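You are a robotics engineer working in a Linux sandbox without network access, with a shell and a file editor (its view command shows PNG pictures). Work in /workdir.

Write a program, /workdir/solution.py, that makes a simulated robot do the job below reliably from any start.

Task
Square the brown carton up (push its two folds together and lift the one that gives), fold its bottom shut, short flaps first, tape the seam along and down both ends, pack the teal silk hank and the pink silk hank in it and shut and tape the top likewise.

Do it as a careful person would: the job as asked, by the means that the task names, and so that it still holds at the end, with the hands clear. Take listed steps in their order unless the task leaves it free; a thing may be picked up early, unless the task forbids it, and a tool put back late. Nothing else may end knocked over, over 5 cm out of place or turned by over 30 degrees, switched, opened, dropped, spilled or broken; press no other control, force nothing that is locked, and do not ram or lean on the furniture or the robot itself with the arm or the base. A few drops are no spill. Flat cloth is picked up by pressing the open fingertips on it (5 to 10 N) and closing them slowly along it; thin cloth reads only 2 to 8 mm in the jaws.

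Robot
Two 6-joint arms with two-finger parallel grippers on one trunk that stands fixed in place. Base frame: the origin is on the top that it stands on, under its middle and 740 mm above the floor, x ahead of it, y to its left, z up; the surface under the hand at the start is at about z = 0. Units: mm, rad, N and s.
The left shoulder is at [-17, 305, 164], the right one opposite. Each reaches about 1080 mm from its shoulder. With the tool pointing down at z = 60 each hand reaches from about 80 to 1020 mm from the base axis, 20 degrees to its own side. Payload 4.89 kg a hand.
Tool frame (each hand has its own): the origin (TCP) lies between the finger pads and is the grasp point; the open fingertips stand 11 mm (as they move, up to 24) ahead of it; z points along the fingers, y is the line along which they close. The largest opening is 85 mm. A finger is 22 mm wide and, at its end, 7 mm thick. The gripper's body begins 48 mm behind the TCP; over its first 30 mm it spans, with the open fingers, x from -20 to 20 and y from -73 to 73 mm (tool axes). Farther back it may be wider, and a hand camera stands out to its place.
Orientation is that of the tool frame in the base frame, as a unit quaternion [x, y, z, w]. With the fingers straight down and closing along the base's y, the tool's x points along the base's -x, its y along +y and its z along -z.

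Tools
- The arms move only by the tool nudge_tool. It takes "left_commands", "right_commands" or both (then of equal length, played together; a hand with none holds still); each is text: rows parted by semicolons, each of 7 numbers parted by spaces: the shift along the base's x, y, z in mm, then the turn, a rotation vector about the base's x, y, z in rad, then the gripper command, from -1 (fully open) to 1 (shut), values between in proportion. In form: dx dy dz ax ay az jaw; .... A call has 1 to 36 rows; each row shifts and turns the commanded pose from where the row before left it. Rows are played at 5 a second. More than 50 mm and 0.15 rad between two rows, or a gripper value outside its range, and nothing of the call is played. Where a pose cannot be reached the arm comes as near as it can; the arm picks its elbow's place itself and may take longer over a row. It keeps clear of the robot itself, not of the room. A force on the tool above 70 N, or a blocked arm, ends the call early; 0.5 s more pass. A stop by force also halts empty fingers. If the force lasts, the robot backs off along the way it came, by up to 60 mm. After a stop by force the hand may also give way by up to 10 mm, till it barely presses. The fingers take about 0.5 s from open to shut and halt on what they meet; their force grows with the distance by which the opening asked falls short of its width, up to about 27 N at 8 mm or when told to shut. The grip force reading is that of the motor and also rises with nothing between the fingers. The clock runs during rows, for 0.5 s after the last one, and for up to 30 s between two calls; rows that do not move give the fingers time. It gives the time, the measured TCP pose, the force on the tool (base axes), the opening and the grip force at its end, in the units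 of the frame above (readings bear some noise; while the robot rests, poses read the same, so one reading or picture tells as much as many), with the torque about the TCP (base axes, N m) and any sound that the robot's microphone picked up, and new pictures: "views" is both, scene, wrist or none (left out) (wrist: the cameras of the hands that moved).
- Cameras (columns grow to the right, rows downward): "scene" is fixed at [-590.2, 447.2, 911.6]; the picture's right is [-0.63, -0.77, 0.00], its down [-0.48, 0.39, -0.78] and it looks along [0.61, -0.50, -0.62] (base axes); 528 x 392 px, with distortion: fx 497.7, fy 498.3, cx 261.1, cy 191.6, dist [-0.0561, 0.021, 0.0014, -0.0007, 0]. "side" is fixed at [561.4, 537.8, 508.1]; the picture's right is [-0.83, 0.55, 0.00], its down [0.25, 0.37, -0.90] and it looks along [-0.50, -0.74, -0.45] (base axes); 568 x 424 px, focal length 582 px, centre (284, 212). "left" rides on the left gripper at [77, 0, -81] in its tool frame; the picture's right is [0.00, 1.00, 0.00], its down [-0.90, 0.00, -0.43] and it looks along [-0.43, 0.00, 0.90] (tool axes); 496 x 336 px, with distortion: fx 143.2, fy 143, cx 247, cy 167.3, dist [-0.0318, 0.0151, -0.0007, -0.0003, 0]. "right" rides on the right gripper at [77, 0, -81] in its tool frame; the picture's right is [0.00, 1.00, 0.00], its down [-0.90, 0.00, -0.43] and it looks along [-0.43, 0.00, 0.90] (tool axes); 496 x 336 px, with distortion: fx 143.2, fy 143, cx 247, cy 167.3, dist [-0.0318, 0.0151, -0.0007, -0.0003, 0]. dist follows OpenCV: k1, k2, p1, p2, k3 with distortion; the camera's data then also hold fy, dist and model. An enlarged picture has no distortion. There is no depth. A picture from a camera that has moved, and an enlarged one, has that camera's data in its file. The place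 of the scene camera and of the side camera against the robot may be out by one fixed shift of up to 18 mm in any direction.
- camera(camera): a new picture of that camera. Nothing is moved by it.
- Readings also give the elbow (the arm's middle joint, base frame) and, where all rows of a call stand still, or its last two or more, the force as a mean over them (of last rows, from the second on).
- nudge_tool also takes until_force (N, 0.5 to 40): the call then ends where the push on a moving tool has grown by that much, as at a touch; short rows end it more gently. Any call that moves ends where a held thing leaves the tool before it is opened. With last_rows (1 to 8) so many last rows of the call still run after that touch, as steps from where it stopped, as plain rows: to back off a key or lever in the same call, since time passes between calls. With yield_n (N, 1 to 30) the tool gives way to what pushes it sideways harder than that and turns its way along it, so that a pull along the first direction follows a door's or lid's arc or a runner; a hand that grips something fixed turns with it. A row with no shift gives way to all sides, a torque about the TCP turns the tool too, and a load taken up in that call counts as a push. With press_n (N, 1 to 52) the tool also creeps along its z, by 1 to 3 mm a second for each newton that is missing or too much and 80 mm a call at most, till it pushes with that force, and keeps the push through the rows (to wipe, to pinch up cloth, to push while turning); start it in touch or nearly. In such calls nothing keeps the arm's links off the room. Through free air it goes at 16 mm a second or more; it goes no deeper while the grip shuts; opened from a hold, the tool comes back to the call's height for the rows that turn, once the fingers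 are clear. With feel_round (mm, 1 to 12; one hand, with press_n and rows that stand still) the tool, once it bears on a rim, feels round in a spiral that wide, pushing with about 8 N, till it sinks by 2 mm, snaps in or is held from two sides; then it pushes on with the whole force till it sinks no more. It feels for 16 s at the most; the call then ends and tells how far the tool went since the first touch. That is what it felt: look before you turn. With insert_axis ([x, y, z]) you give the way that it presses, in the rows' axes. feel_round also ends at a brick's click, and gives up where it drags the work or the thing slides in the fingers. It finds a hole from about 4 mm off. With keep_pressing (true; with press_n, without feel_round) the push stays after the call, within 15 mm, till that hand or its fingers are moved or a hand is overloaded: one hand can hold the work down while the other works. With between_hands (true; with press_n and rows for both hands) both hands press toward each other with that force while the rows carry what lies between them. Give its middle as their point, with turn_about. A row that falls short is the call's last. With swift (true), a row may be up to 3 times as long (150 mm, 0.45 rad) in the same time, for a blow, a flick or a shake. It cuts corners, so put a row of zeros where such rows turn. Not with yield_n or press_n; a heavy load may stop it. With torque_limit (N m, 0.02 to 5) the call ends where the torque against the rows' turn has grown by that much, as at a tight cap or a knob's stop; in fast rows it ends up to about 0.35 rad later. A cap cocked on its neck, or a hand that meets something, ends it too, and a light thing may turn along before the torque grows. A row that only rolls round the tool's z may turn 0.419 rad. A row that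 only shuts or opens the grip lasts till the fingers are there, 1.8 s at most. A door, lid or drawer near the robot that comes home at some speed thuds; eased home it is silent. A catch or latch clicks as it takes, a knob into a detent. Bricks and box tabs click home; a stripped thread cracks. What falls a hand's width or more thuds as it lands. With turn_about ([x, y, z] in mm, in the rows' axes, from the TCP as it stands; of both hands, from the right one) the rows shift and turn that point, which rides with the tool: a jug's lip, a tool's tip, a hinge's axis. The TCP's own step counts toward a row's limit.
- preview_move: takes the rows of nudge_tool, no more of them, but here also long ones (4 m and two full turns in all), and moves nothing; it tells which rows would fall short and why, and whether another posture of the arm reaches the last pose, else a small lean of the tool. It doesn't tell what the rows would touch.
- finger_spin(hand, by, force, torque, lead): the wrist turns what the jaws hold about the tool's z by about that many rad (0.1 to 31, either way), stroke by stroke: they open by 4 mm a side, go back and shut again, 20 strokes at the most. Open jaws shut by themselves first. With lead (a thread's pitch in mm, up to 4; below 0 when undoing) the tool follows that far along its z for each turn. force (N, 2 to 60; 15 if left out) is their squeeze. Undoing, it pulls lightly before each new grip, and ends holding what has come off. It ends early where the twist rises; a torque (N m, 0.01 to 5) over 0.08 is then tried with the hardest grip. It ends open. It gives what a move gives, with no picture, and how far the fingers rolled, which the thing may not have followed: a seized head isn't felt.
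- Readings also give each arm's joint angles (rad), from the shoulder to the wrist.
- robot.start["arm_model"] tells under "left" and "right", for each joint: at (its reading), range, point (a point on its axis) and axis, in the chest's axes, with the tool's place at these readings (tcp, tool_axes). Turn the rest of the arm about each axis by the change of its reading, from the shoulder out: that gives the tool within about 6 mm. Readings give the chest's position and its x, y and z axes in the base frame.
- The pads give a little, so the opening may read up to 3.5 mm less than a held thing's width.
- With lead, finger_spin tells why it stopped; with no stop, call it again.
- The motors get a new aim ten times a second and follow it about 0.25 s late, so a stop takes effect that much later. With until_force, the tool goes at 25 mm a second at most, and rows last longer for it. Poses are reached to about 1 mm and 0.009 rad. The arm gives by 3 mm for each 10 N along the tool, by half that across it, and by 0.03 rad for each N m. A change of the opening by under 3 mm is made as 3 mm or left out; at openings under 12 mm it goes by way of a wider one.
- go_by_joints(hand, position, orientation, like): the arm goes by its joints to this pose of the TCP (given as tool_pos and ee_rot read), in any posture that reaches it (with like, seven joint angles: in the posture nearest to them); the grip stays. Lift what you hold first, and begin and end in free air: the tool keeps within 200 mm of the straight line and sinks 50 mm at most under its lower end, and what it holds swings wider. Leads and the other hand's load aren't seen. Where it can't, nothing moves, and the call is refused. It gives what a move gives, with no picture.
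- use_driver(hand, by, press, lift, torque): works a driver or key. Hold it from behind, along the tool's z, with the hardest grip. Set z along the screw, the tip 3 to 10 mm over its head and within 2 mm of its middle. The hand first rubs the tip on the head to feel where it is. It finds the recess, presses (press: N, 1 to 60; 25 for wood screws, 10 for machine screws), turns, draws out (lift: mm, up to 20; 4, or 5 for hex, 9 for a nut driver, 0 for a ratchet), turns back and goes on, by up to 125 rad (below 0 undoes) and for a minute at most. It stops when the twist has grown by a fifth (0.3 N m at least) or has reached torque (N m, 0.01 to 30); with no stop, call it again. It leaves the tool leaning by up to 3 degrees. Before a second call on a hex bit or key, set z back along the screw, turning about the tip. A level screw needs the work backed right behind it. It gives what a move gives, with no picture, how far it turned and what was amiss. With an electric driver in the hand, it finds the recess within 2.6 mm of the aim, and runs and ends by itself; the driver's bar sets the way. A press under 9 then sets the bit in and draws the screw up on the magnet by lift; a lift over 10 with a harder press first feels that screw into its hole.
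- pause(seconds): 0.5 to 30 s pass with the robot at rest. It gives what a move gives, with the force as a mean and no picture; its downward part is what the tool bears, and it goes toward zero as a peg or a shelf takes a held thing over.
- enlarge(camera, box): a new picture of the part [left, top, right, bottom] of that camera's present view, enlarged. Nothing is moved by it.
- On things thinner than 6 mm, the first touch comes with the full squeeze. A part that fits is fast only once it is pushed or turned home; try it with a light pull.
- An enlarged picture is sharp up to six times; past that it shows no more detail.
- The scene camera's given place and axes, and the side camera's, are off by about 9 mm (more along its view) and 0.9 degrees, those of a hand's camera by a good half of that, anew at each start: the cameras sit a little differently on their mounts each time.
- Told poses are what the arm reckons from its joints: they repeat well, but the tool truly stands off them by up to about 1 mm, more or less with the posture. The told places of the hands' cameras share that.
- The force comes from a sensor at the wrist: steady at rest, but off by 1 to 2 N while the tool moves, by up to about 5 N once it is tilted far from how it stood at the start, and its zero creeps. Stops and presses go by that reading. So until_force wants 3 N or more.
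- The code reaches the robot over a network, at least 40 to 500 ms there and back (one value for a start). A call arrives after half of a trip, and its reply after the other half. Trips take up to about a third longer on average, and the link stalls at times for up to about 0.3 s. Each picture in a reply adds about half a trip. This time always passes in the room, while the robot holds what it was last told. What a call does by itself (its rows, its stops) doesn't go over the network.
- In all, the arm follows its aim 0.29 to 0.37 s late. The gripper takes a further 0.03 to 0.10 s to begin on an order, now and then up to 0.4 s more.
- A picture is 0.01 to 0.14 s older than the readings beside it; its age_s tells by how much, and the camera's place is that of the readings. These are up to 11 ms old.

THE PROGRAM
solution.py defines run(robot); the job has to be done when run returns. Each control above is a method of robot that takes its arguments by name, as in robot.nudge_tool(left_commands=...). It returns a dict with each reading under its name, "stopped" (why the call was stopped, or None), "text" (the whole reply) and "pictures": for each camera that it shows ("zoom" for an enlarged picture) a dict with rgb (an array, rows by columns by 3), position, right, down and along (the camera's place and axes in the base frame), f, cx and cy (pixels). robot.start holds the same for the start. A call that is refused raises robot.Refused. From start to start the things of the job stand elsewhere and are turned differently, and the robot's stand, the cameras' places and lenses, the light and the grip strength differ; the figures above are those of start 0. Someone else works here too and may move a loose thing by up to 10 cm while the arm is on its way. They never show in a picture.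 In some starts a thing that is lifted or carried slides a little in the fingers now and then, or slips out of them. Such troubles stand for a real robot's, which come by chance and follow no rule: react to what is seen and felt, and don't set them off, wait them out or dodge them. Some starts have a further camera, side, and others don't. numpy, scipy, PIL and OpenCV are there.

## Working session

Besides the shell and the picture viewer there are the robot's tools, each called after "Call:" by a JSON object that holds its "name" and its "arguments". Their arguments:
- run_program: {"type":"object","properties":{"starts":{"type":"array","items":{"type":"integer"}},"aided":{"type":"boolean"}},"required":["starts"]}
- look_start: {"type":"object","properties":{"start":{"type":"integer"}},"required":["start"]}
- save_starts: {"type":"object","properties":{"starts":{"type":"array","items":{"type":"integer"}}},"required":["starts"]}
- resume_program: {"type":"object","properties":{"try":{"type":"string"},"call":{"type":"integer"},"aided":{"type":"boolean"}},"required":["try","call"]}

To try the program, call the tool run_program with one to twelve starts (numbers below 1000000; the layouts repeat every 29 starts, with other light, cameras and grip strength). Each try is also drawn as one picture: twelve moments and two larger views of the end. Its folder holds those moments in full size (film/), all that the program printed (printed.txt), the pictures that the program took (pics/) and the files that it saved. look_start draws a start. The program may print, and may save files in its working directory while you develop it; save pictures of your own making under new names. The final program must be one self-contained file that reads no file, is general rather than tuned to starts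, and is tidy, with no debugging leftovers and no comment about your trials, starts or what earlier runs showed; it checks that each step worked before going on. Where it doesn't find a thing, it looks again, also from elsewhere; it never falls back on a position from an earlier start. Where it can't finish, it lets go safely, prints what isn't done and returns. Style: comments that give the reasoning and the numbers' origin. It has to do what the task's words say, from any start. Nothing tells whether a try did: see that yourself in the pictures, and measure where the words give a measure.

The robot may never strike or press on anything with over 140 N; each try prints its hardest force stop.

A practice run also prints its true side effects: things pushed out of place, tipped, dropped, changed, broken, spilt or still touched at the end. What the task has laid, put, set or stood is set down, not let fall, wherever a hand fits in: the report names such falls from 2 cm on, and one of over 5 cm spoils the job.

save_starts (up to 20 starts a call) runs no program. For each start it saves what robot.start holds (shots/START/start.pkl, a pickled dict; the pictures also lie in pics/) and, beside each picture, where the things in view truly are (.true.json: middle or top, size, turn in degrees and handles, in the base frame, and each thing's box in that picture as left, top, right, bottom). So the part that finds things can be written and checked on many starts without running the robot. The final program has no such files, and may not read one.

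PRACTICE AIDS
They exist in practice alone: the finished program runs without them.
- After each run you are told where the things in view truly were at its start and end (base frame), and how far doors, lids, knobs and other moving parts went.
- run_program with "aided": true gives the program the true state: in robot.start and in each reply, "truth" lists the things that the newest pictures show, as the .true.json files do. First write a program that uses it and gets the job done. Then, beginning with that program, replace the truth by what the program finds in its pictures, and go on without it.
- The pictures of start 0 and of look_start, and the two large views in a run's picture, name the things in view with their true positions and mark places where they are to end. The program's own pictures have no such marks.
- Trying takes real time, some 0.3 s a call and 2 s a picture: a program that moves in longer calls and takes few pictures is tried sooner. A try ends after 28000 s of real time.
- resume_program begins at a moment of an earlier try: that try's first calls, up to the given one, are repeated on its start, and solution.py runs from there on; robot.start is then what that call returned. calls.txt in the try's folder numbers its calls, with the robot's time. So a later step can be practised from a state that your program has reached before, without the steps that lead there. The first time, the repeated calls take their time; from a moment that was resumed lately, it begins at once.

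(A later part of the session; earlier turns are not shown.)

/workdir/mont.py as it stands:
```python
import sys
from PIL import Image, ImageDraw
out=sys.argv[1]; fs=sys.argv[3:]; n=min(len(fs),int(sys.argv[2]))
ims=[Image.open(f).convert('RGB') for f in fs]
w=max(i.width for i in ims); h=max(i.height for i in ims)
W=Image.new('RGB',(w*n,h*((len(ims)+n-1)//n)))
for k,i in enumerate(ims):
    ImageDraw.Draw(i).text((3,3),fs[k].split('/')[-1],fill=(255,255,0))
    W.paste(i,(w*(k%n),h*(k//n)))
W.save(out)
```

Call:
{"name": "run_program", "arguments": {"starts": [1011,1012,1013,1014,1015,1016,1017,1018,1019,1020,1008,1004], "aided": true}}

```text
start 1011: the program ran to its end; ended at 1000 s after 412 calls; force stops 0; side effects: none; picture: runs/082_start1011/film.png
truly, at the start (base frame, mm): teal silk hank middle [233.0, 85.0, 27.0], turned -91.0 degrees; brown carton inside top [116.0, -176.0, 79.0], turned -85.0 degrees; pink silk hank middle [147.0, 87.0, 27.0], turned -91.0 degrees; carton leaflet middle [482.0, -247.0, 133.0], turned -78.0 degrees; brown carton left top flap middle [231.0, -130.0, 8.0], turned to 0.0 degrees (shut 90.0, open 0.0); brown carton front top flap middle [239.0, -164.0, 2.0], turned to 0.0 degrees (shut 90.0, open 0.0); order board middle [190.0, 86.0, 3.0], turned 179.0 degrees; brown carton back top flap middle [253.0, -314.0, 11.0], turned to 0.0 degrees (shut 90.0, open 0.0); red tape gun middle [137.0, -580.0, 29.0], turned 11.0 degrees; brown carton left wall middle [152.0, -137.0, 8.0], turned to 2.0 degrees (shut 90.0, open 0.0)
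truly, at the end (base frame, mm): brown carton middle [201.0, -209.0, 47.0], turned 178.0 degrees; teal silk hank middle [233.0, -131.0, 27.0], turned -90.0 degrees; brown carton inside top [204.0, -132.0, 8.0], turned 178.0 degrees; pink silk hank middle [173.0, -128.0, 27.0], turned -91.0 degrees; carton leaflet middle [484.0, -243.0, 133.0], turned -79.0 degrees; blue towel middle [291.0, 368.0, 22.0], its own corners [[232.0, 279.0, 9.0], [267.0, 335.0, 1.0], [324.0, 449.0, 1.0], [225.0, 340.0, 1.0]], 18% lying open; brown carton left top flap middle [275.0, -135.0, 89.0], turned to 90.0 degrees (shut 90.0, open 0.0)
truly, parts that move: brown carton left top flap turns from 90 (shut) to 0 (open) degrees: 0 at the start, 0 to 158.4 on the way, 90 at the end; brown carton front top flap turns from 90 (shut) to 0 (open) degrees: 0 at the start, -68.8 to 90.3 on the way, 90.3 at the end; brown carton back top flap turns from 90 (shut) to 0 (open) degrees: 0 at the start, -69.2 to 90.3 on the way, 90.3 at the end; brown carton left wall turns from 90 (shut) to 0 (open) degrees: 2 at the start, 2 to 135 on the way, 88.3 at the end; brown carton back wall turns from 90 (shut) to 0 (open) degrees: 178 at the start, 45 to 178 on the way, 91.7 at the end; brown carton right bottom flap turns from 90 (shut) to 0 (open) degrees: -0 at the start, -0 to 158 on the way, 89.7 at the end; brown carton back bottom flap turns from 90 (shut) to 0 (open) degrees: 0 at the start, 0 to 90.3 on the way, 90 at the end; brown carton left bottom flap turns from 90 (shut) to 0 (open) degrees: 0 at the start, 0 to 160.8 on the way, 89.7 at the end

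start 1012: the program ran to its end; ended at 754 s after 372 calls; force stops 0; side effects: none; picture: runs/082_start1012/film.png
truly, at the start (base frame, mm): brown carton middle [152.0, -126.0, 2.0], turned -108.0 degrees; teal silk hank middle [143.0, 122.0, 27.0], turned 86.0 degrees; brown carton inside top [114.0, -114.0, 79.0], turned -108.0 degrees; pink silk hank middle [229.0, 116.0, 27.0], turned 86.0 degrees; carton leaflet middle [494.0, -242.0, 133.0], turned -89.0 degrees; blue towel middle [290.0, 366.0, 26.0], its own corners [[234.0, 280.0, 9.0], [267.0, 335.0, 1.0], [325.0, 450.0, 1.0], [230.0, 330.0, 14.0]], 16% lying open; brown carton front top flap middle [232.0, -151.0, 2.0], turned to 0.0 degrees (shut 90.0, open 0.0); brown carton left top flap middle [239.0, -117.0, 8.0], turned to 0.0 degrees (shut 90.0, open 0.0); order board middle [186.0, 119.0, 3.0], turned -4.0 degrees; brown carton back top flap middle [186.0, -294.0, 11.0], turned to 0.0 degrees (shut 90.0, open 0.0)
truly, at the end (base frame, mm): brown carton middle [235.0, -198.0, 47.0], turned 180.0 degrees; teal silk hank middle [264.0, -123.0, 27.0], turned -91.0 degrees; brown carton inside top [236.0, -121.0, 8.0], turned 180.0 degrees; pink silk hank middle [204.0, -118.0, 28.0], turned 90.0 degrees; carton leaflet middle [499.0, -244.0, 133.0], turned -90.0 degrees; blue towel middle [291.0, 369.0, 22.0], its own corners [[232.0, 279.0, 9.0], [267.0, 335.0, 1.0], [324.0, 449.0, 1.0], [225.0, 340.0, 1.0]], 18% lying open; brown carton left top flap middle [309.0, -122.0, 89.0], turned to 90.0 degrees (shut 90.0, open 0.0); brown carton left wall middle [347.0, -122.0, 47.0], turned to 89.4 degrees (shut 90.0, open 0.0); brown carton front top flap middle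 [235.0, -160.0, 93.0], turned to 90.3 degrees (shut 90.0, open 0.0)
truly, parts that move: brown carton front top flap turns from 90 (shut) to 0 (open) degrees: 0 at the start, -66.7 to 90.3 on the way, 90.3 at the end; brown carton left top flap turns from 90 (shut) to 0 (open) degrees: 0 at the start, 0 to 159.8 on the way, 90 at the end; brown carton back top flap turns from 90 (shut) to 0 (open) degrees: 0 at the start, -71.4 to 90.3 on the way, 90.3 at the end; brown carton back wall turns from 90 (shut) to 0 (open) degrees: 178 at the start, 45 to 178 on the way, 90.6 at the end; brown carton left wall turns from 90 (shut) to 0 (open) degrees: 2 at the start, 2 to 135 on the way, 89.4 at the end; brown carton left bottom flap turns from 90 (shut) to 0 (open) degrees: 0 at the start, 0 to 156.3 on the way, 89.7 at the end; brown carton front bottom flap turns from 90 (shut) to 0 (open) degrees: 0 at the start, 0 to 90.3 on the way, 90 at the end; brown carton back bottom flap turns from 90 (shut) to 0 (open) degrees: 0 at the start, 0 to 90.3 on the way, 90 at the end

start 1013: the program ran to its end; ended at 873 s after 381 calls; force stops 0; side effects: none; picture: runs/082_start1013/film.png
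truly, at the start (base frame, mm): brown carton middle [145.0, -158.0, 2.0], turned -93.0 degrees; teal silk hank middle [189.0, 101.0, 27.0], turned -1.0 degrees; brown carton inside top [105.0, -156.0, 79.0], turned -93.0 degrees; pink silk hank middle [188.0, 15.0, 27.0], turned -1.0 degrees; carton leaflet middle [466.0, -305.0, 133.0], turned -99.0 degrees; red tape gun middle [146.0, -565.0, 29.0], turned -9.0 degrees; brown carton right top flap middle [215.0, -346.0, 4.0], turned to -0.0 degrees (shut 90.0, open 0.0); brown carton back top flap middle [221.0, -311.0, 11.0], turned to 0.0 degrees (shut 90.0, open 0.0); brown carton back wall middle [137.0, -307.0, 11.0], turned to 178.0 degrees (shut 90.0, open 0.0)
truly, at the end (base frame, mm): brown carton middle [234.0, -218.0, 47.0], turned 180.0 degrees; teal silk hank middle [260.0, -141.0, 27.0], turned -89.0 degrees; brown carton inside top [234.0, -142.0, 8.0], turned 180.0 degrees; pink silk hank middle [203.0, -142.0, 27.0], turned -89.0 degrees; carton leaflet middle [468.0, -310.0, 133.0], turned -98.0 degrees; blue towel middle [291.0, 369.0, 21.0], its own corners [[232.0, 279.0, 9.0], [267.0, 335.0, 1.0], [323.0, 449.0, 1.0], [225.0, 341.0, 1.0]], 18% lying open; brown carton left top flap middle [305.0, -143.0, 89.0], turned to 90.0 degrees (shut 90.0, open 0.0); brown carton left wall middle [344.0, -142.0, 47.0], turned to 88.4 degrees (shut 90.0, open 0.0); brown carton front top flap middle [234.0, -180.0, 93.0], turned to 90.3 degrees (shut 90.0, open 0.0)
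truly, parts that move: brown carton right top flap turns from 90 (shut) to 0 (open) degrees: -0 at the start, -0 to 163 on the way, 90 at the end; brown carton back top flap turns from 90 (shut) to 0 (open) degrees: 0 at the start, -64.1 to 90.3 on the way, 90.3 at the end; brown carton back wall turns from 90 (shut) to 0 (open) degrees: 178 at the start, 45.2 to 178 on the way, 91.6 at the end; brown carton front top flap turns from 90 (shut) to 0 (open) degrees: 0 at the start, -69.4 to 90.3 on the way, 90.3 at the end; brown carton back bottom flap turns from 90 (shut) to 0 (open) degrees: 0 at the start, 0 to 90.3 on the way, 90 at the end; brown carton left top flap turns from 90 (shut) to 0 (open) degrees: 0 at the start, 0 to 156.3 on the way, 90 at the end; brown carton left wall turns from 90 (shut) to 0 (open) degrees: 2 at the start, 2 to 134.8 on the way, 88.4 at the end; brown carton left bottom flap turns from 90 (shut) to 0 (open) degrees: 0 at the start, 0 to 159.9 on the way, 89.7 at the end

start 1014: the program ran to its end; ended at 878 s after 379 calls; force stops 0; side effects: none; picture: runs/082_start1014/film.png
truly, at the start (base frame, mm): brown carton middle [165.0, -174.0, 2.0], turned -79.0 degrees; teal silk hank middle [78.0, 205.0, 27.0], turned 2.0 degrees; brown carton inside top [126.0, -182.0, 79.0], turned -79.0 degrees; pink silk hank middle [81.0, 119.0, 27.0], turned 2.0 degrees; carton leaflet middle [462.0, -276.0, 133.0], turned -92.0 degrees; brown carton back top flap middle [277.0, -304.0, 11.0], turned to 0.0 degrees (shut 90.0, open 0.0); brown carton back wall middle [195.0, -321.0, 11.0], turned to 178.0 degrees (shut 90.0, open 0.0); red tape gun middle [181.0, -573.0, 29.0], turned 5.0 degrees; brown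 carton left top flap middle [237.0, -124.0, 8.0], turned to 0.0 degrees (shut 90.0, open 0.0); brown carton front top flap middle [247.0, -157.0, 2.0], turned to 0.0 degrees (shut 90.0, open 0.0); brown carton back bottom flap middle [112.0, -337.0, 11.0], turned to 0.0 degrees (shut 90.0, open 0.0); brown carton left wall middle [158.0, -139.0, 8.0], turned to 2.0 degrees (shut 90.0, open 0.0)
truly, at the end (base frame, mm): brown carton middle [203.0, -177.0, 47.0], turned -180.0 degrees; teal silk hank middle [233.0, -99.0, 28.0], turned -89.0 degrees; brown carton inside top [202.0, -101.0, 8.0], turned -180.0 degrees; pink silk hank middle [172.0, -100.0, 27.0], turned 91.0 degrees; carton leaflet middle [464.0, -278.0, 133.0], turned -91.0 degrees; blue towel middle [291.0, 369.0, 22.0], its own corners [[232.0, 279.0, 9.0], [267.0, 335.0, 1.0], [324.0, 449.0, 1.0], [224.0, 343.0, 1.0]], 18% lying open
truly, parts that move: brown carton back top flap turns from 90 (shut) to 0 (open) degrees: 0 at the start, -62.7 to 90.3 on the way, 90.3 at the end; brown carton back wall turns from 90 (shut) to 0 (open) degrees: 178 at the start, 45.1 to 178 on the way, 91 at the end; brown carton left top flap turns from 90 (shut) to 0 (open) degrees: 0 at the start, 0 to 158.1 on the way, 90 at the end; brown carton front top flap turns from 90 (shut) to 0 (open) degrees: 0 at the start, -68.6 to 90.3 on the way, 90.3 at the end; brown carton back bottom flap turns from 90 (shut) to 0 (open) degrees: 0 at the start, 0 to 90.3 on the way, 90 at the end; brown carton left wall turns from 90 (shut) to 0 (open) degrees: 2 at the start, 2 to 134.9 on the way, 89 at the end; brown carton left bottom flap turns from 90 (shut) to 0 (open) degrees: 0 at the start, 0 to 159.5 on the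 way, 89.7 at the end; brown carton front bottom flap turns from 90 (shut) to 0 (open) degrees: 0 at the start, 0 to 90.3 on the way, 90 at the end

start 1015: the program ran to its end; ended at 743 s after 367 calls; force stops 0; side effects: none; picture: runs/082_start1015/film.png
truly, at the start (base frame, mm): teal silk hank middle [256.0, 104.0, 27.0], turned -133.0 degrees; brown carton inside top [83.0, -178.0, 79.0], turned -100.0 degrees; pink silk hank middle [193.0, 163.0, 27.0], turned -133.0 degrees; carton leaflet middle [482.0, -266.0, 133.0], turned -82.0 degrees; red tape gun middle [254.0, -604.0, 29.0], turned 2.0 degrees; brown carton back top flap middle [177.0, -348.0, 11.0], turned to 0.0 degrees (shut 90.0, open 0.0); brown carton right top flap middle [167.0, -382.0, 4.0], turned to -0.0 degrees (shut 90.0, open 0.0); order board middle [224.0, 134.0, 3.0], turned 137.0 degrees
truly, at the end (base frame, mm): brown carton middle [201.0, -197.0, 47.0], turned 180.0 degrees; teal silk hank middle [231.0, -119.0, 27.0], turned -89.0 degrees; brown carton inside top [201.0, -120.0, 8.0], turned 180.0 degrees; pink silk hank middle [170.0, -118.0, 28.0], turned -90.0 degrees; carton leaflet middle [486.0, -265.0, 133.0], turned -83.0 degrees; blue towel middle [291.0, 369.0, 22.0], its own corners [[232.0, 279.0, 9.0], [267.0, 335.0, 1.0], [324.0, 449.0, 1.0], [224.0, 343.0, 1.0]], 18% lying open; order board middle [224.0, 134.0, 3.0], turned 137.0 degrees
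truly, parts that move: brown carton back top flap turns from 90 (shut) to 0 (open) degrees: 0 at the start, -69 to 90.3 on the way, 90.3 at the end; brown carton right top flap turns from 90 (shut) to 0 (open) degrees: -0 at the start, -0 to 160.5 on the way, 90 at the end; brown carton back wall turns from 90 (shut) to 0 (open) degrees: 178 at the start, 45 to 178 on the way, 90.8 at the end; brown carton front top flap turns from 90 (shut) to 0 (open) degrees: 0 at the start, -69.3 to 90.3 on the way, 90.3 at the end; brown carton left top flap turns from 90 (shut) to 0 (open) degrees: 0 at the start, 0 to 158.9 on the way, 90 at the end; brown carton left wall turns from 90 (shut) to 0 (open) degrees: 2 at the start, 2 to 135 on the way, 89.2 at the end; brown carton left bottom flap turns from 90 (shut) to 0 (open) degrees: 0 at the start, 0 to 155.5 on the way, 89.7 at the end; brown carton front bottom flap turns from 90 (shut) to 0 (open) degrees: 0 at the start, 0 to 90.3 on the way, 90 at the end

start 1016: the program ran to its end; ended at 777 s after 379 calls; force stops 0; side effects: none; picture: runs/082_start1016/film.png
truly, at the start (base frame, mm): brown carton middle [180.0, -176.0, 2.0], turned -76.0 degrees; teal silk hank middle [229.0, 68.0, 27.0], turned -160.0 degrees; brown carton inside top [142.0, -186.0, 79.0], turned -76.0 degrees; pink silk hank middle [200.0, 149.0, 27.0], turned -160.0 degrees; carton leaflet middle [468.0, -302.0, 133.0], turned -84.0 degrees; brown carton back top flap middle [298.0, -300.0, 11.0], turned to 0.0 degrees (shut 90.0, open 0.0); brown carton back wall middle [217.0, -321.0, 11.0], turned to 178.0 degrees (shut 90.0, open 0.0)
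truly, at the end (base frame, mm): brown carton middle [201.0, -207.0, 47.0], turned 180.0 degrees; teal silk hank middle [230.0, -129.0, 27.0], turned -90.0 degrees; brown carton inside top [202.0, -131.0, 8.0], turned 180.0 degrees; pink silk hank middle [171.0, -129.0, 28.0], turned -89.0 degrees; carton leaflet middle [471.0, -307.0, 133.0], turned -84.0 degrees; blue towel middle [291.0, 369.0, 21.0], its own corners [[232.0, 279.0, 9.0], [267.0, 335.0, 1.0], [324.0, 449.0, 1.0], [224.0, 342.0, 1.0]], 18% lying open; brown carton left top flap middle [275.0, -131.0, 89.0], turned to 90.0 degrees (shut 90.0, open 0.0); order board middle [214.0, 108.0, 3.0], turned 110.0 degrees
truly, parts that move: brown carton back top flap turns from 90 (shut) to 0 (open) degrees: 0 at the start, -66 to 90.3 on the way, 90.3 at the end; brown carton back wall turns from 90 (shut) to 0 (open) degrees: 178 at the start, 45.2 to 178 on the way, 90.7 at the end; brown carton back bottom flap turns from 90 (shut) to 0 (open) degrees: 0 at the start, 0 to 90.3 on the way, 90 at the end; brown carton front top flap turns from 90 (shut) to 0 (open) degrees: 0 at the start, -70.6 to 90.3 on the way, 90.3 at the end; brown carton left top flap turns from 90 (shut) to 0 (open) degrees: 0 at the start, 0 to 157.2 on the way, 90 at the end; brown carton left wall turns from 90 (shut) to 0 (open) degrees: 2 at the start, 2 to 134.8 on the way, 89.3 at the end; brown carton front bottom flap turns from 90 (shut) to 0 (open) degrees: 0 at the start, 0 to 90.3 on the way, 90 at the end; brown carton left bottom flap turns from 90 (shut) to 0 (open) degrees: 0 at the start, 0 to 159.7 on the way, 89.7 at the end

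start 1017: the program ran to its end; ended at 800 s after 369 calls; force stops 0; side effects: none; picture: runs/082_start1017/film.png
truly, at the start (base frame, mm): brown carton middle [163.0, -174.0, 2.0], turned -84.0 degrees; teal silk hank middle [243.0, 109.0, 27.0], turned -79.0 degrees; brown carton inside top [124.0, -178.0, 79.0], turned -84.0 degrees; pink silk hank middle [159.0, 92.0, 27.0], turned -79.0 degrees; carton leaflet middle [494.0, -242.0, 133.0], turned -99.0 degrees; brown carton right top flap middle [262.0, -349.0, 4.0], turned to -0.0 degrees (shut 90.0, open 0.0); red tape gun middle [183.0, -546.0, 29.0], turned -2.0 degrees; brown carton back top flap middle [262.0, -314.0, 11.0], turned to 0.0 degrees (shut 90.0, open 0.0); brown carton right wall middle [182.0, -358.0, 4.0], turned to 2.0 degrees (shut 90.0, open 0.0); brown carton back wall middle [179.0, -323.0, 11.0], turned to 178.0 degrees (shut 90.0, open 0.0); brown carton left top flap middle [239.0, -130.0, 8.0], turned to 0.0 degrees (shut 90.0, open 0.0); order board middle [201.0, 101.0, 3.0], turned -169.0 degrees; brown carton front top flap middle [246.0, -165.0, 2.0], turned to 0.0 degrees (shut 90.0, open 0.0)
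truly, at the end (base frame, mm): brown carton middle [250.0, -218.0, 47.0], turned 178.0 degrees; teal silk hank middle [283.0, -138.0, 28.0], turned -91.0 degrees; brown carton inside top [252.0, -141.0, 8.0], turned 178.0 degrees; pink silk hank middle [222.0, -137.0, 27.0], turned -91.0 degrees; carton leaflet middle [499.0, -242.0, 133.0], turned -99.0 degrees; blue towel middle [291.0, 369.0, 22.0], its own corners [[232.0, 279.0, 9.0], [267.0, 335.0, 1.0], [323.0, 449.0, 1.0], [224.0, 342.0, 1.0]], 18% lying open; brown carton left top flap middle [325.0, -144.0, 89.0], turned to 90.0 degrees (shut 90.0, open 0.0); brown carton front top flap middle [251.0, -180.0, 93.0], turned to 90.3 degrees (shut 90.0, open 0.0); brown carton left wall middle [363.0, -144.0, 47.0], turned to 89.1 degrees (shut 90.0, open 0.0)
truly, parts that move: brown carton right top flap turns from 90 (shut) to 0 (open) degrees: -0 at the start, -0 to 155.6 on the way, 90 at the end; brown carton back top flap turns from 90 (shut) to 0 (open) degrees: 0 at the start, -69.8 to 90.3 on the way, 90.3 at the end; brown carton right wall turns from 90 (shut) to 0 (open) degrees: 2 at the start, 2 to 134.9 on the way, 89.1 at the end; brown carton back wall turns from 90 (shut) to 0 (open) degrees: 178 at the start, 45.1 to 178 on the way, 90.9 at the end; brown carton left top flap turns from 90 (shut) to 0 (open) degrees: 0 at the start, 0 to 164.1 on the way, 90 at the end; brown carton front top flap turns from 90 (shut) to 0 (open) degrees: 0 at the start, -67.9 to 90.3 on the way, 90.3 at the end; brown carton back bottom flap turns from 90 (shut) to 0 (open) degrees: 0 at the start, 0 to 90.3 on the way, 90 at the end; brown carton left wall turns from 90 (shut) to 0 (open) degrees: 2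 at the start, 2 to 134.9 on the way, 89.1 at the end

start 1018: the program ran to its end; ended at 835 s after 405 calls; force stops 0; side effects: none; picture: runs/082_start1018/film.png
truly, at the start (base frame, mm): teal silk hank middle [112.0, 214.0, 27.0], turned 3.0 degrees; brown carton inside top [59.0, -213.0, 79.0], turned -67.0 degrees; pink silk hank middle [117.0, 128.0, 27.0], turned 3.0 degrees; carton leaflet middle [474.0, -265.0, 133.0], turned -91.0 degrees; red tape gun middle [159.0, -586.0, 29.0], turned 3.0 degrees; brown carton front top flap middle [173.0, -164.0, 2.0], turned to 0.0 degrees (shut 90.0, open 0.0); brown carton left top flap middle [155.0, -134.0, 8.0], turned to 0.0 degrees (shut 90.0, open 0.0); brown carton back top flap middle [232.0, -302.0, 11.0], turned to 0.0 degrees (shut 90.0, open 0.0)
truly, at the end (base frame, mm): brown carton middle [204.0, -179.0, 47.0], turned 180.0 degrees; teal silk hank middle [235.0, -100.0, 28.0], turned -90.0 degrees; brown carton inside top [204.0, -102.0, 8.0], turned 180.0 degrees; pink silk hank middle [175.0, -100.0, 27.0], turned 90.0 degrees; carton leaflet middle [476.0, -265.0, 133.0], turned -92.0 degrees; blue towel middle [291.0, 369.0, 21.0], its own corners [[232.0, 279.0, 9.0], [267.0, 335.0, 1.0], [324.0, 449.0, 1.0], [225.0, 341.0, 1.0]], 18% lying open
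truly, parts that move: brown carton front top flap turns from 90 (shut) to 0 (open) degrees: 0 at the start, -66.3 to 90.3 on the way, 90.3 at the end; brown carton left top flap turns from 90 (shut) to 0 (open) degrees: 0 at the start, 0 to 159.7 on the way, 90 at the end; brown carton back top flap turns from 90 (shut) to 0 (open) degrees: 0 at the start, -70.8 to 90.3 on the way, 90.3 at the end; brown carton back wall turns from 90 (shut) to 0 (open) degrees: 178 at the start, 45 to 178 on the way, 90.5 at the end; brown carton back bottom flap turns from 90 (shut) to 0 (open) degrees: 0 at the start, 0 to 90.3 on the way, 90 at the end; brown carton left wall turns from 90 (shut) to 0 (open) degrees: 2 at the start, 2 to 135 on the way, 89.5 at the end; brown carton left bottom flap turns from 90 (shut) to 0 (open) degrees: 0 at the start, 0 to 160.7 on the way, 89.7 at the end; brown carton front bottom flap turns from 90 (shut) to 0 (open) degrees: 0 at the start, 0 to 90.3 on the way, 90 at the end

start 1019: the program ran to its end; ended at 924 s after 368 calls; force stops 0; side effects: none; picture: runs/082_start1019/film.png
truly, at the start (base frame, mm): brown carton middle [168.0, -131.0, 2.0], turned -111.0 degrees; teal silk hank middle [232.0, 165.0, 27.0], turned -63.0 degrees; brown carton inside top [131.0, -117.0, 79.0], turned -111.0 degrees; pink silk hank middle [156.0, 126.0, 27.0], turned -63.0 degrees; carton leaflet middle [503.0, -190.0, 133.0], turned -106.0 degrees; brown carton front top flap middle [246.0, -161.0, 2.0], turned to 0.0 degrees (shut 90.0, open 0.0); brown carton left top flap middle [255.0, -127.0, 8.0], turned to 0.0 degrees (shut 90.0, open 0.0); brown carton back top flap middle [192.0, -301.0, 11.0],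 turned to 0.0 degrees (shut 90.0, open 0.0); brown carton right top flap middle [175.0, -332.0, 4.0], turned to -0.0 degrees (shut 90.0, open 0.0); blue towel middle [290.0, 366.0, 26.0], its own corners [[234.0, 280.0, 9.0], [267.0, 335.0, 1.0], [325.0, 450.0, 1.0], [230.0, 330.0, 14.0]], 16% lying open; brown carton left wall middle [181.0, -98.0, 8.0], turned to 2.0 degrees (shut 90.0, open 0.0); brown carton back wall middle [114.0, -271.0, 11.0], turned to 178.0 degrees (shut 90.0, open 0.0); order board middle [194.0, 145.0, 3.0], turned -153.0 degrees
truly, at the end (base frame, mm): brown carton middle [233.0, -198.0, 47.0], turned 180.0 degrees; teal silk hank middle [261.0, -121.0, 27.0], turned 90.0 degrees; brown carton inside top [233.0, -121.0, 8.0], turned 180.0 degrees; pink silk hank middle [204.0, -120.0, 27.0], turned 90.0 degrees; carton leaflet middle [504.0, -192.0, 133.0], turned -106.0 degrees; blue towel middle [291.0, 369.0, 21.0], its own corners [[232.0, 279.0, 9.0], [267.0, 335.0, 1.0], [324.0, 449.0, 1.0], [223.0, 344.0, 1.0]], 18% lying open; brown carton left top flap middle [306.0, -122.0, 89.0], turned to 90.0 degrees (shut 90.0, open 0.0); order board middle [194.0, 145.0, 3.0], turned -153.0 degrees; brown carton left wall middle [345.0, -121.0, 47.0], turned to 89.6 degrees (shut 90.0, open 0.0)
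truly, parts that move: brown carton front top flap turns from 90 (shut) to 0 (open) degrees: 0 at the start, -70.9 to 90.3 on the way, 90.3 at the end; brown carton left top flap turns from 90 (shut) to 0 (open) degrees: 0 at the start, 0 to 161.9 on the way, 90 at the end; brown carton back top flap turns from 90 (shut) to 0 (open) degrees: 0 at the start, -68.1 to 90.3 on the way, 90.3 at the end; brown carton right top flap turns from 90 (shut) to 0 (open) degrees: -0 at the start, -0 to 157.8 on the way, 90 at the end; brown carton left wall turns from 90 (shut) to 0 (open) degrees: 2 at the start, 2 to 134.7 on the way, 89.6 at the end; brown carton back wall turns from 90 (shut) to 0 (open) degrees: 178 at the start, 45.3 to 178 on the way, 90.4 at the end; brown carton back bottom flap turns from 90 (shut) to 0 (open) degrees: 0 at the start, 0 to 90.4 on the way, 90 at the end; brown carton front bottom flap turns from 90 (shut) to 0 (open) degrees: 0 at the start, 0 to 90.3 on the way, 90 at the end

start 1020: the program ran to its end; ended at 965 s after 442 calls; force stops 0; side effects: none; picture: runs/082_start1020/film.png
truly, at the start (base frame, mm): brown carton middle [115.0, -170.0, 2.0], turned -90.0 degrees; teal silk hank middle [240.0, 187.0, 27.0], turned -15.0 degrees; brown carton inside top [75.0, -170.0, 79.0], turned -90.0 degrees; pink silk hank middle [218.0, 103.0, 27.0], turned -15.0 degrees; carton leaflet middle [480.0, -200.0, 133.0], turned -90.0 degrees; left window sash middle [853.0, -782.0, 600.0], turned to 0.0 degrees (shut 0.0, open 80.0)
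truly, at the end (base frame, mm): brown carton middle [212.0, -188.0, 47.0], turned 179.0 degrees; teal silk hank middle [242.0, -113.0, 27.0], turned 89.0 degrees; brown carton inside top [213.0, -112.0, 8.0], turned 179.0 degrees; pink silk hank middle [183.0, -107.0, 28.0], turned -90.0 degrees; carton leaflet middle [483.0, -197.0, 133.0], turned -91.0 degrees; blue towel middle [291.0, 369.0, 21.0], its own corners [[232.0, 279.0, 9.0], [267.0, 335.0, 1.0], [324.0, 449.0, 1.0], [223.0, 343.0, 1.0]], 18% lying open; order board middle [229.0, 146.0, 3.0], turned -105.0 degrees; brown carton left top flap middle [286.0, -112.0, 89.0], turned to 90.0 degrees (shut 90.0, open 0.0)
truly, parts that move: left window sash turns from 0 (shut) to 80 (open) degrees: 0 at the start, 0 to 0 on the way, 0 at the end; brown carton back top flap turns from 90 (shut) to 0 (open) degrees: 0 at the start, -68.4 to 90.3 on the way, 90.3 at the end; brown carton back wall turns from 90 (shut) to 0 (open) degrees: 178 at the start, 45 to 178 on the way, 90.6 at the end; brown carton front top flap turns from 90 (shut) to 0 (open) degrees: 0 at the start, -69.6 to 90.3 on the way, 90.3 at the end; brown carton left top flap turns from 90 (shut) to 0 (open) degrees: 0 at the start, 0 to 160.1 on the way, 90 at the end; brown carton back bottom flap turns from 90 (shut) to 0 (open) degrees: 0 at the start, 0 to 90.3 on the way, 90 at the end; brown carton left wall turns from 90 (shut) to 0 (open) degrees: 2 at the start, 2 to 135 on the way, 89.4 at the end; brown carton left bottom flap turns from 90 (shut) to 0 (open) degrees: 0 at the start, 0 to 164.7 on the way, 89.7 at the end

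start 1008: the program ran to its end; ended at 789 s after 382 calls; force stops 0; side effects: none; picture: runs/082_start1008/film.png
truly, at the start (base frame, mm): brown carton middle [172.0, -151.0, 2.0], turned -84.0 degrees; teal silk hank middle [165.0, 100.0, 27.0], turned 119.0 degrees; brown carton inside top [132.0, -156.0, 79.0], turned -84.0 degrees; pink silk hank middle [240.0, 141.0, 27.0], turned 119.0 degrees; carton leaflet middle [501.0, -192.0, 133.0], turned -91.0 degrees; blue towel middle [290.0, 366.0, 26.0], its own corners [[234.0, 280.0, 9.0], [267.0, 335.0, 1.0], [325.0, 450.0, 1.0], [230.0, 330.0, 14.0]], 16% lying open; order board middle [202.0, 121.0, 3.0], turned 29.0 degrees
truly, at the end (base frame, mm): brown carton middle [253.0, -217.0, 47.0], turned -180.0 degrees; teal silk hank middle [283.0, -137.0, 28.0], turned 91.0 degrees; brown carton inside top [252.0, -140.0, 8.0], turned -180.0 degrees; pink silk hank middle [221.0, -136.0, 28.0], turned 91.0 degrees; carton leaflet middle [503.0, -195.0, 133.0], turned -91.0 degrees; blue towel middle [291.0, 369.0, 21.0], its own corners [[232.0, 279.0, 9.0], [267.0, 335.0, 1.0], [324.0, 449.0, 1.0], [224.0, 342.0, 1.0]], 18% lying open; brown carton left top flap middle [325.0, -140.0, 89.0], turned to 90.0 degrees (shut 90.0, open 0.0); brown carton front top flap middle [252.0, -179.0, 93.0], turned to 90.3 degrees (shut 90.0, open 0.0); brown carton left wall middle [363.0, -140.0, 47.0], turned to 89.3 degrees (shut 90.0, open 0.0); order board middle [202.0, 120.0, 3.0], turned 29.0 degrees
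truly, parts that move: brown carton back top flap turns from 90 (shut) to 0 (open) degrees: 0 at the start, -65.9 to 90.3 on the way, 90.3 at the end; brown carton back wall turns from 90 (shut) to 0 (open) degrees: 178 at the start, 45.2 to 178 on the way, 90.7 at the end; brown carton back bottom flap turns from 90 (shut) to 0 (open) degrees: 0 at the start, 0 to 90.3 on the way, 90 at the end; brown carton front top flap turns from 90 (shut) to 0 (open) degrees: 0 at the start, -71 to 90.3 on the way, 90.3 at the end; brown carton left top flap turns from 90 (shut) to 0 (open) degrees: 0 at the start, 0 to 155.6 on the way, 90 at the end; brown carton left wall turns from 90 (shut) to 0 (open) degrees: 2 at the start, 2 to 134.8 on the way, 89.3 at the end; brown carton left bottom flap turns from 90 (shut) to 0 (open) degrees: 0 at the start, 0 to 160.1 on the way, 89.7 at the end; brown carton front bottom flap turns from 90 (shut) to 0 (open) degrees: 0 at the start, 0 to 90.3 on the way, 90 at the end

start 1004: the program ran to its end; ended at 1166 s after 596 calls; force stops 0; side effects: none; picture: runs/082_start1004/film.png
truly, at the start (base frame, mm): brown carton middle [150.0, -186.0, 2.0], turned -70.0 degrees; teal silk hank middle [228.0, 84.0, 27.0], turned 3.0 degrees; brown carton inside top [113.0, -200.0, 79.0], turned -70.0 degrees; pink silk hank middle [232.0, -2.0, 27.0], turned 3.0 degrees; carton leaflet middle [475.0, -203.0, 133.0], turned -83.0 degrees; red tape gun middle [178.0, -561.0, 29.0], turned 7.0 degrees; brown carton left top flap middle [213.0, -126.0, 8.0], turned to 0.0 degrees (shut 90.0, open 0.0); order board middle [230.0, 41.0, 3.0], turned -87.0 degrees; brown carton front top flap middle [229.0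, -158.0, 2.0], turned to 0.0 degrees (shut 90.0, open 0.0); brown carton right top flap middle [288.0, -333.0, 4.0], turned to -0.0 degrees (shut 90.0, open 0.0); brown carton right wall middle [213.0, -360.0, 4.0], turned to 2.0 degrees (shut 90.0, open 0.0); brown carton back top flap middle [280.0, -298.0, 11.0], turned to 0.0 degrees (shut 90.0, open 0.0); brown carton back wall middle [201.0, -327.0, 11.0], turned to 178.0 degrees (shut 90.0, open 0.0); brown carton right bottom flap middle [138.0, -388.0, 4.0], turned to -0.0 degrees (shut 90.0, open 0.0); brown carton left wall middle [138.0, -153.0, 8.0], turned to 2.0 degrees (shut 90.0, open 0.0); brown carton back bottom flap middle [122.0, -356.0, 11.0], turned to 0.0 degrees (shut 90.0, open 0.0)
truly, at the end (base frame, mm): brown carton middle [458.0, -67.0, 47.0], turned 178.0 degrees; teal silk hank middle [487.0, 10.0, 27.0], turned 89.0 degrees; brown carton inside top [461.0, 10.0, 8.0], turned 178.0 degrees; pink silk hank middle [429.0, 12.0, 28.0], turned 89.0 degrees; brown carton back top flap middle [460.0, 56.0, 116.0], turned to 53.0 degrees (shut 90.0, open 0.0); blue towel middle [291.0, 369.0, 21.0], its own corners [[232.0, 279.0, 9.0], [267.0, 335.0, 1.0], [324.0, 449.0, 1.0], [224.0, 341.0, 1.0]], 18% lying open; carton leaflet middle [624.0, 330.0, 133.0], turned -91.0 degrees; brown carton back wall middle [461.0, 87.0, 47.0], turned to 91.1 degrees (shut 90.0, open 0.0); brown carton right top flap middle [386.0, 13.0, 91.0], turned to 87.9 degrees (shut 90.0, open 0.0); brown carton front top flap middle [459.0, -37.0, 116.0], turned to 53.0 degrees (shut 90.0, open 0.0); brown carton right wall middle [348.0, 14.0, 47.0], turned to 88.9 degrees (shut 90.0, open 0.0); brown carton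 left top flap middle [533.0, 6.0, 91.0], turned to 87.9 degrees (shut 90.0, open 0.0)
truly, parts that move: brown carton left top flap turns from 90 (shut) to 0 (open) degrees: 0 at the start, 0 to 160.5 on the way, 87.9 at the end; brown carton front top flap turns from 90 (shut) to 0 (open) degrees: 0 at the start, -70.1 to 90.3 on the way, 53 at the end; brown carton right top flap turns from 90 (shut) to 0 (open) degrees: -0 at the start, -0 to 159.6 on the way, 87.9 at the end; brown carton right wall turns from 90 (shut) to 0 (open) degrees: 2 at the start, 2 to 135 on the way, 88.9 at the end; brown carton back top flap turns from 90 (shut) to 0 (open) degrees: 0 at the start, -68.7 to 90.3 on the way, 53 at the end; brown carton back wall turns from 90 (shut) to 0 (open) degrees: 178 at the start, 45 to 178 on the way, 91.1 at the end; brown carton right bottom flap turns from 90 (shut) to 0 (open) degrees: -0 at the start, -0 to 160.9 on the way, 89.7 at the end; brown carton left wall turns from 90 (shut) to 0 (open) degrees: 2 at the start, 2 to 135 on the way, 88.9 at the end
```

```bash
cd /workdir/src; W=200 ./show
```

```text
== runs/082_start1004
0#1 1#19
  look#23  LEAFLET [476, -209, -82] err[1.4, -6.2, 0.6] s0.98/0.75 d0.3  2#37
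  look#100  BOTTOM.open [433, -117, -73, 90, 0, -1, 5, -4] err[-0.5, 4.5, -0.5] s0.98/0.94 d0.4 ltf=2 3#112 4#133
  grip#162 [-200.2   32.3    2.3   43.5]
  grip#166 [-199.8   32.2    2.1   43.3] 5#179 6#214 7#259 8#283
  TROUBLE#297 Dropped('the right hand lost what it held') [('seal', 1633), ('tape', 1679)]
  look#310  FALLEN_GUN [657, -61, -104, 29, -4, -179] err[1.8, -1.7, 0.5, -1.1, -0.7, 1.5] s0.68/0.67 d1.0 
  look#318  FALLEN_GUN [657, -61, -104, 32, -4, -182] err[1.7, -1.6, 0.5, 2.2, -0.8, -1.7] s0.66/0.65 d0.4 
  TROUBLE#319 Trouble('the right hand has no room to work') [('seal', 1626), ('pick_gun_up', 1799), ('plan_pick_up', 1844)]
  look#332  FALLEN_GUN [657, -62, -104, 28, -2, 179] err[2.6, -2.4, 1.0, -1.7, 0.5, -0.7] s0.68/0.67 d1.0 
  look#340  FALLEN_GUN [656, -61, -104, 33, -4, 178] err[1.6, -1.6, 0.5, 2.6, -0.8, -1.8] s0.64/0.62 d0.4 
  TROUBLE#341 Trouble('the right hand has no room to work') [('seal', 1626), ('pick_gun_up', 1799), ('plan_pick_up', 1844)]
  look#354  FALLEN_GUN [657, -62, -104, 29, -3, 179] err[2.5, -2.3, 0.9, -1.0, 0.1, -0.5] s0.66/0.65 d1.0 
  look#362  FALLEN_GUN [656, -61, -104, 31, -4, 178] err[1.4, -1.7, 0.5, 1.3, -0.5, -1.6] s0.64/0.63 d0.4 
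  TROUBLE#363 Trouble('the right hand has no room to work') [('seal', 1626), ('pick_gun_up', 1799), ('plan_pick_up', 1844)]
  look#376  FALLEN_GUN [658, -61, -104, 31, -4, -180] err[2.7, -1.7, 0.9, 1.4, -0.9, 0.9] s0.69/0.68 d0.9 
  look#384  FALLEN_GUN [656, -61, -104, 33, -4, -182] err[1.6, -1.8, 0.5, 2.5, -0.9, -1.4] s0.63/0.62 d0.4 
  TROUBLE#385 Trouble('the right hand has no room to work') [('seal', 1626), ('pick_gun_up', 1799), ('plan_pick_up', 1844)]
  look#398  FALLEN_GUN [657, -61, -104, 32, -4, 179] err[2.2, -1.8, 0.7, 1.5, -0.9, -0.2] s0.68/0.68 d0.9 
  look#406  FALLEN_GUN [656, -61, -104, 31, -4, -182] err[1.6, -1.4, 0.5, 0.9, -0.7, -1.4] s0.65/0.63 d0.4 
  TROUBLE#407 Trouble('the right hand has no room to work') [('seal', 1626), ('pick_gun_up', 1799), ('plan_pick_up', 1844)]
Could not tape the top: the right hand has no room to work. Not done: tape the top 9#409
  look#412 NONE GUN [349, -28, -201] err[-324.5, 36.3, -96.7] s0.25/0.19 d2.9 
  look#415 NONE GUN [655, -60, -125] err[-17.6, 4.3, -20.6] s0.43/0.33 d0.4 
  look#433  GUN [658, -67, -121] err? s0.60/0.40 d1.8 
  look#436 NONE GUN [361, -27, -201] err[-312.3, 36.6, -97.2] s0.30/0.23 d1.2 
  near#439 NONE GUN [655, -62, -121] err[-18.2, 1.9, -16.5] s0.52/0.31 d0.9 
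  TROUBLE#439 Trouble('the gun has moved') [('drag_gun', 1374)]
  look#444 NONE GUN [353, -27, -202] err[-320.3, 36.9, -98.0] s0.33/0.22 d1.1 
  look#447 NONE GUN [655, -59, -126] err[-18.0, 4.7, -22.3] s0.42/0.31 d0.4 
  look#465  GUN [663, -73, -118] err? s0.63/0.37 d2.2 
  look#468 NONE GUN [360, -25, -202] err[-312.8, 38.8, -98.0] s0.31/0.23 d1.3 
  near#471 NONE GUN [660, -71, -118] err[-13.2, -6.6, -13.7] s0.46/0.19 d0.9 
  TROUBLE#471 Trouble('the gun has moved') [('drag_gun', 1374)]
  look#476 NONE GUN [359, -25, -202] err[-313.5, 38.6, -98.0] s0.34/0.24 d1.3 
  look#479 NONE GUN [655, -59, -127] err[-17.8, 4.6, -23.0] s0.42/0.31 d0.4 
  look#497  GUN [663, -73, -118] err? s0.63/0.40 d2.3 
  look#500 NONE GUN [334, -17, -158] err[-339.3, 47.1, -54.0] s0.10/0.06 d6.2 
  near#503 NONE GUN [660, -70, -118] err[-13.2, -6.4, -13.7] s0.46/0.21 d1.0 
  TROUBLE#506 Trouble('the right hand cannot reach [ 516. -233.   71.]') [('drag_gun', 1377)]
  look#512 NONE GUN [413, -707, 67] err? s0.00/0.00 d774.6 
  look#517 NONE GUN [413, -707, 67] err? s0.00/0.00 d774.6 
  look#535 NONE GUN [398, 33, 182] err? s0.34/0.23 d4.1 
  TROUBLE#535 Trouble('the gun is nowhere to be seen') [('drag_gun', 1359)]
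  look#541 NONE GUN [413, -707, 67] err? s0.00/0.00 d774.6 
  look#546 NONE GUN [413, -707, 67] err? s0.00/0.00 d774.6 
  look#564 NONE GUN [398, 37, 156] err? s0.37/0.25 d1.7 
  TROUBLE#564 Trouble('the gun is nowhere to be seen') [('drag_gun', 1359)]
  look#570 NONE GUN [413, -707, 67] err? s0.00/0.00 d774.6 
  look#575 NONE GUN [413, -707, 67] err? s0.00/0.00 d774.6 
  look#593 NONE GUN [398, 29, 158] err? s0.33/0.23 d1.7 
  TROUBLE#593 Trouble('the gun is nowhere to be seen') [('drag_gun', 1359)]
Could not put the gun back: the gun is nowhere to be seen. Not done: put the gun back
Not done: put the leaflet back, as the unfinished carton is in its way.
END 596 1166s btf=53 Ftf=53 ltf=88 rtf=88
== runs/082_start1008
0#1 1#19 2#37 3#112 4#133 5#179 6#226 7#272 8#296 9#328 10#346 11#364
END 382 789s 
== runs/082_start1011
0#1 1#19
  look#23  LEAFLET [480, -242, -78] err[-2.1, 4.9, -0.4] s0.91/0.86 d0.4  2#37 3#127 4#147
  grip#176 [-200.9   32.3    3.9   41.4]
  grip#180 [-200.8   31.6    4.    41.5] 5#193 6#227
  TROUBLE#260 Dropped('the left hand lost what it held') [('pack', 1735), ('lay_hank', 1759), ('carrying', 1778)] 7#302 8#326
  grip#341 [-201.7   32.2    2.5   44.8]
  grip#345 [-201.2   31.4    2.    44.8] 9#358 10#376 11#394
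END 412 1000s lw=88
== runs/082_start1012
0#1 1#19 2#37 3#112 4#133
  grip#162 [-201.    32.7    0.1   43.8]
  grip#166 [-200.5   32.2    0.4   43.6] 5#179 6#216 7#262 8#286
  grip#302 [-200.7   32.3    0.2   44.5]
  grip#306 [-200.6   32.     0.5   44.2] 9#319 10#337 11#354
END 372 754s 
== runs/082_start1013
0#1 1#19
  look#23  LEAFLET [465, -309, -98] err[-1.2, -4.0, 1.0] s0.99/0.94 d0.3  2#36 3#111 4#132
  grip#162 [-203.4   31.6   18.6   43.9]
  grip#166 [-203.    31.    18.6   44. ] 5#179 6#225 7#272 8#296 9#328 10#345 11#363
END 381 873s lw=88
== runs/082_start1014
0#1 1#19 2#37 3#111 4#131 5#177 6#224 7#270 8#294
  grip#313 [-196.6   31.8    1.5   39.2] 9#326 10#344 11#361
END 379 877s 
== runs/082_start1015
0#1 1#19 2#37 3#112 4#132
  grip#161 [-204.3   32.     3.2   39.8]
  grip#165 [-204.    31.7    2.7   40.2] 5#178 6#213 7#258 8#282 9#314 10#332 11#349
END 367 743s 
== runs/082_start1016
0#1 1#19 2#37 3#111 4#132
  grip#161 [-201.1   31.1    1.2   44.2]
  grip#165 [-200.7   31.     0.9   44.1] 5#178 6#224 7#269 8#293
  grip#308 [-206.2   31.6   10.    48.2]
  grip#312 [-205.8   30.8    9.2   48.6] 9#325 10#343 11#361
END 379 777s 
== runs/082_start1017
0#1 1#19 2#37 3#111 4#132 5#178 6#213 7#259 8#283 9#316 10#334 11#351
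END 369 800s 
== runs/082_start1018
0#1 1#19 2#37
  look#99  BOTTOM.open [433, -117, -72, 91, 1, 1, 4, -4] err[-1.4, 4.2, -0.4] s0.98/0.95 d0.4 
  look#111  BOTTOM.open [459, 9, 2, 88, 4, -3, 8, 6] err[-0.7, 5.3, 0.7] s0.99/0.94 d0.3 lbf=7 rbf=6 3#111
  look#121  BOTTOM.short_in [460, 9, 2, 89, 3, -3, 87, 86] err[-1.0, 4.6, 0.1] s0.97/0.88 d0.3 lbf=87 rbf=85 4#132
  TROUBLE#167 Dropped('the right hand lost what it held') [('seal', 1633), ('tape', 1703)]
   style 250 (0, 0, 0, 0, 1) (-70, 0, 0) 5#204 6#238 7#284 8#308 9#352 10#370 11#387
END 405 835s 
== runs/082_start1019
0#1 1#19 2#37 3#112 4#133
  grip#162 [-200.3   31.5    0.3   45.2]
  grip#166 [-200.5   31.4    1.    44.5] 5#179 6#213 7#258 8#282
  grip#297 [-200.2   31.9    1.    43.3]
  grip#301 [-199.3   31.1    0.    43.1] 9#314 10#332 11#350
END 368 924s 
== runs/082_start1020
0#1 1#19 2#37 3#112 4#132
    >>#168 attempt:1875/seal:1633/tape:1703 row 21 (right hand): LEFTed ['heard: rip, snap, thud']
  TROUBLE#168 Dropped('the right hand lost what it held') [('seal', 1633), ('tape', 1703)]
  look#181  FALLEN_GUN [133, -143, 163, 36, -7, -173] err[0.1, 0.4, -0.7, 6.7, -3.8, 9.8] s0.67/0.67 d1.1 
  look#189  FALLEN_GUN [134, -142, 163, 33, -5, 180] err[0.7, 1.0, -0.7, 3.8, -1.3, 2.5] s0.66/0.64 d0.4 
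   style 357.4872840375523 (2, 0, 0, 38, 1) (10, 25, -60)
   style 250 (0, 0, 0, 0, 1) (-70, 0, 0) 5#235 6#272 7#319 8#343
  grip#371 [-204.9   33.6    9.1   46.7]
  grip#375 [-203.8   32.7    8.1   47.3] 9#388 10#406 11#424
END 442 965s 
12:47:42
```

```bash
cd /workdir/runs/082_start1004; ls v31[0-8]*png state_2[89]* state_3[01]*; python3 /workdir/mont.py /tmp/m.png 2 v31[2-8]*png; grep -E '^#(29[0-9])' log.txt; cat /workdir/src/drop.py /workdir/src/plan.py
```

```text
state_280.txt
state_283.txt
state_299.txt
v310_l_gun.png
v312_l_gun.png
v314_l_gun.png
v316_l_gun.png
v318_l_gun.png
#291 620.0 attempt:1875/seal:1633/tape:1674 l[0.4 0.2 0.5] w66 r[-0.2  1.2  1.3] w50 
#292 621.8 attempt:1875/seal:1633/tape:1674 l[-0.1  0.4  0.4] w66 r[0.2 1.6 1.4] w50 
#294 625.3 attempt:1875/seal:1633/tape:1675 l[ 1.5  1.4 16. ] w66 
#295 628.9 attempt:1875/seal:1633/tape:1676 r[0.7 1.  1.3] w50 
#296 630.5 attempt:1875/seal:1633/tape:1676 r[1.  0.7 1.7] w22 
#297 634.4 attempt:1875/seal:1633/tape:1679 r[-0.2 -1.5 -0.4] w0 row 14 (right hand): LEFTed
#298 635.8 attempt:1875/back_off:1855 l[0.4 0.6 0.5] w63 
#299 637.2 attempt:1875/back_off:1855 r[-0.1 -0.7 -0.5] w0 
_rng=np.random.default_rng(SEED); LEFT=[None]; COUNT=[0]
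_p0=Arms.play
def _dp(s,**k):
    if LEFT[0] is not None and s.least_opening:
        h=list(s.least_opening)[0]
        if len(s.rows)>LEFT[0]:
            n=LEFT[0]; LEFT[0]=None; last=s.told[h]; rows=[]
            for i,row in enumerate(s.rows[:n+2]):
                last=row.get(h,last); rows.append({**row,h:last.open(DROPW) if i>=n else last})
            s.rows=rows+rows[-1:]*2; s.least_opening.clear(); say('  DROP at',last.p.round())
            _p0(s); raise Dropped('test')
        LEFT[0]-=len(s.rows)
    return _p0(s,**k)
Arms.play=_dp
_print=print
def print(*a):
    if not str(a[0]).strip().startswith(('vivid','wall','taped','grip#')) and "Dropped('test')" not in str(a): _print(*a)
if WHAT=='gun':
    DROPW=45; _t0=Job.tape
    def _t(s,end):
        COUNT[0]+=1; LEFT[0]=int(_rng.integers(*RANGE[COUNT[0]%len(RANGE)])); say('--',COUNT[0],'row',LEFT[0],'#',SPY.calls)
        try: _t0(s,end)
        finally: LEFT[0]=None
    Job.tape=_t
    Job.is_taped=lambda s,end: COUNT[0]>=TIMES
    def _complete(s,step,*a):
        bad=0
        for _ in range(60):
            try:
                if step(*a): return
            except (Trouble,s.robot.Refused) as t:
                s.back_off(); bad=0 if isinstance(t,Dropped) else bad+1
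                if bad==4: raise Trouble(t)
    _f1=Job.find
    def _f2(s,name,views,models,anywhere=True):
        r=_f1(s,name,views,models,anywhere)
        if models[0] is FALLEN_GUN and not DRY:
            T={}; [T.update(v.truth) for v in views]
            if 'red tape gun' in T:
                n=true_gun(T['red tape gun'])
                if s.things['gun'].place.near(Place(level(n),n[2]),5,5): say('   true',n.round())
                if CHEAT: return Thing(Place(level(n),n[2]),FALLEN_GUN,n[3:])
        return r
    Job.find=_f2
if WHAT=='hank':
    DROPW=70; _k0=Job.lay_hank
    _d0=Job.drag
    def _d(s,*a): say('   DRAG'); _d0(s,*a)
    Job.drag=_d
    def _k(s,name):
        if COUNT[0]<TIMES*(1+(name[0]=='p')): LEFT[0]=int(_rng.integers(*RANGE[COUNT[0]%len(RANGE)]))
        say('   lay#%d'%SPY.calls,name[0],(s.at(name).c-s.at('carton').c)[:2].round(),round(s.at(name).yaw),s.things[name].own)
        try: return _k0(s,name)
        except Dropped:
            COUNT[0]+=1; say('--',COUNT[0],'#',SPY.calls)
            if CHEAT: s.over(**REST); return True
            raise
        finally: LEFT[0]=None
    Job.lay_hank=_k
    def _complete(s,step,*a):
        bad=0
        for _ in range(60):
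            try:
                if step(*a): return
            except (Trouble,s.robot.Refused) as t:
                s.back_off(); bad=0 if 'test' in str(t) else bad+1
                if bad==4: raise Trouble(t)
import time
def _seal(s,end):
    rng=np.random.default_rng(end.top); n=0; s.things['carton']=Thing(BENCH,end.long_in,end.long_in.own); ok=0
    sol=[ConvexHull(p).equations for p in parts_of(s.things['carton'])+[block((522,720),(111,539),(0,60))]]
    while n<120:
        h,p,r=[(29,0,0),(29,-4,180),(54,-21,-90),(54,48,-90)][n%4]; x,y,yaw=rng.uniform(170,700),rng.uniform(-450,300),rng.uniform(-180,180)
        t=Thing(Place(vec(x,y,0),yaw),FALLEN_GUN,(h,p,r)); P=vec(x,y,h)+np.vstack([*GUN_PARTS,NOSE,PLATE])@gun_axes(yaw,p,r).T
        if P[:,0].max()>740 or min((P@f[:,:3].T+f[:,3]).max(1).min() for f in sol)<0 or np.linalg.norm((P-FOOT)[:,:2],axis=1).min()<70: continue
        n+=1; s.things['gun']=t; s.search=lambda *a:t; s.over(**REST); t0=time.time(); OUT.clear()
        try: s.pick_gun_up(end); ok+=1
        except Trouble as e: OUT.append('FAIL %s %s'%(e,[f.line[:20] for f in _tb.extract_tb(e.__traceback__)][1]))
        if any('FAIL' in o or '!!' in o and ': (-' in o for o in OUT): _pr(vec(x,y,yaw,p,r).round(),'%.0fs'%(time.time()-t0),' '.join(OUT).replace("'",'').replace('  ',''))
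    _pr('ok',ok); return True
OUT=[]; _pr=print
def print(*a):
    OUT.append(' '.join(map(str,a)))
    if a[0]=='EXC': _pr(*a)
Job.seal=_seal; STOP=5ls: cannot access 'state_3[01]*': No such file or directory
```

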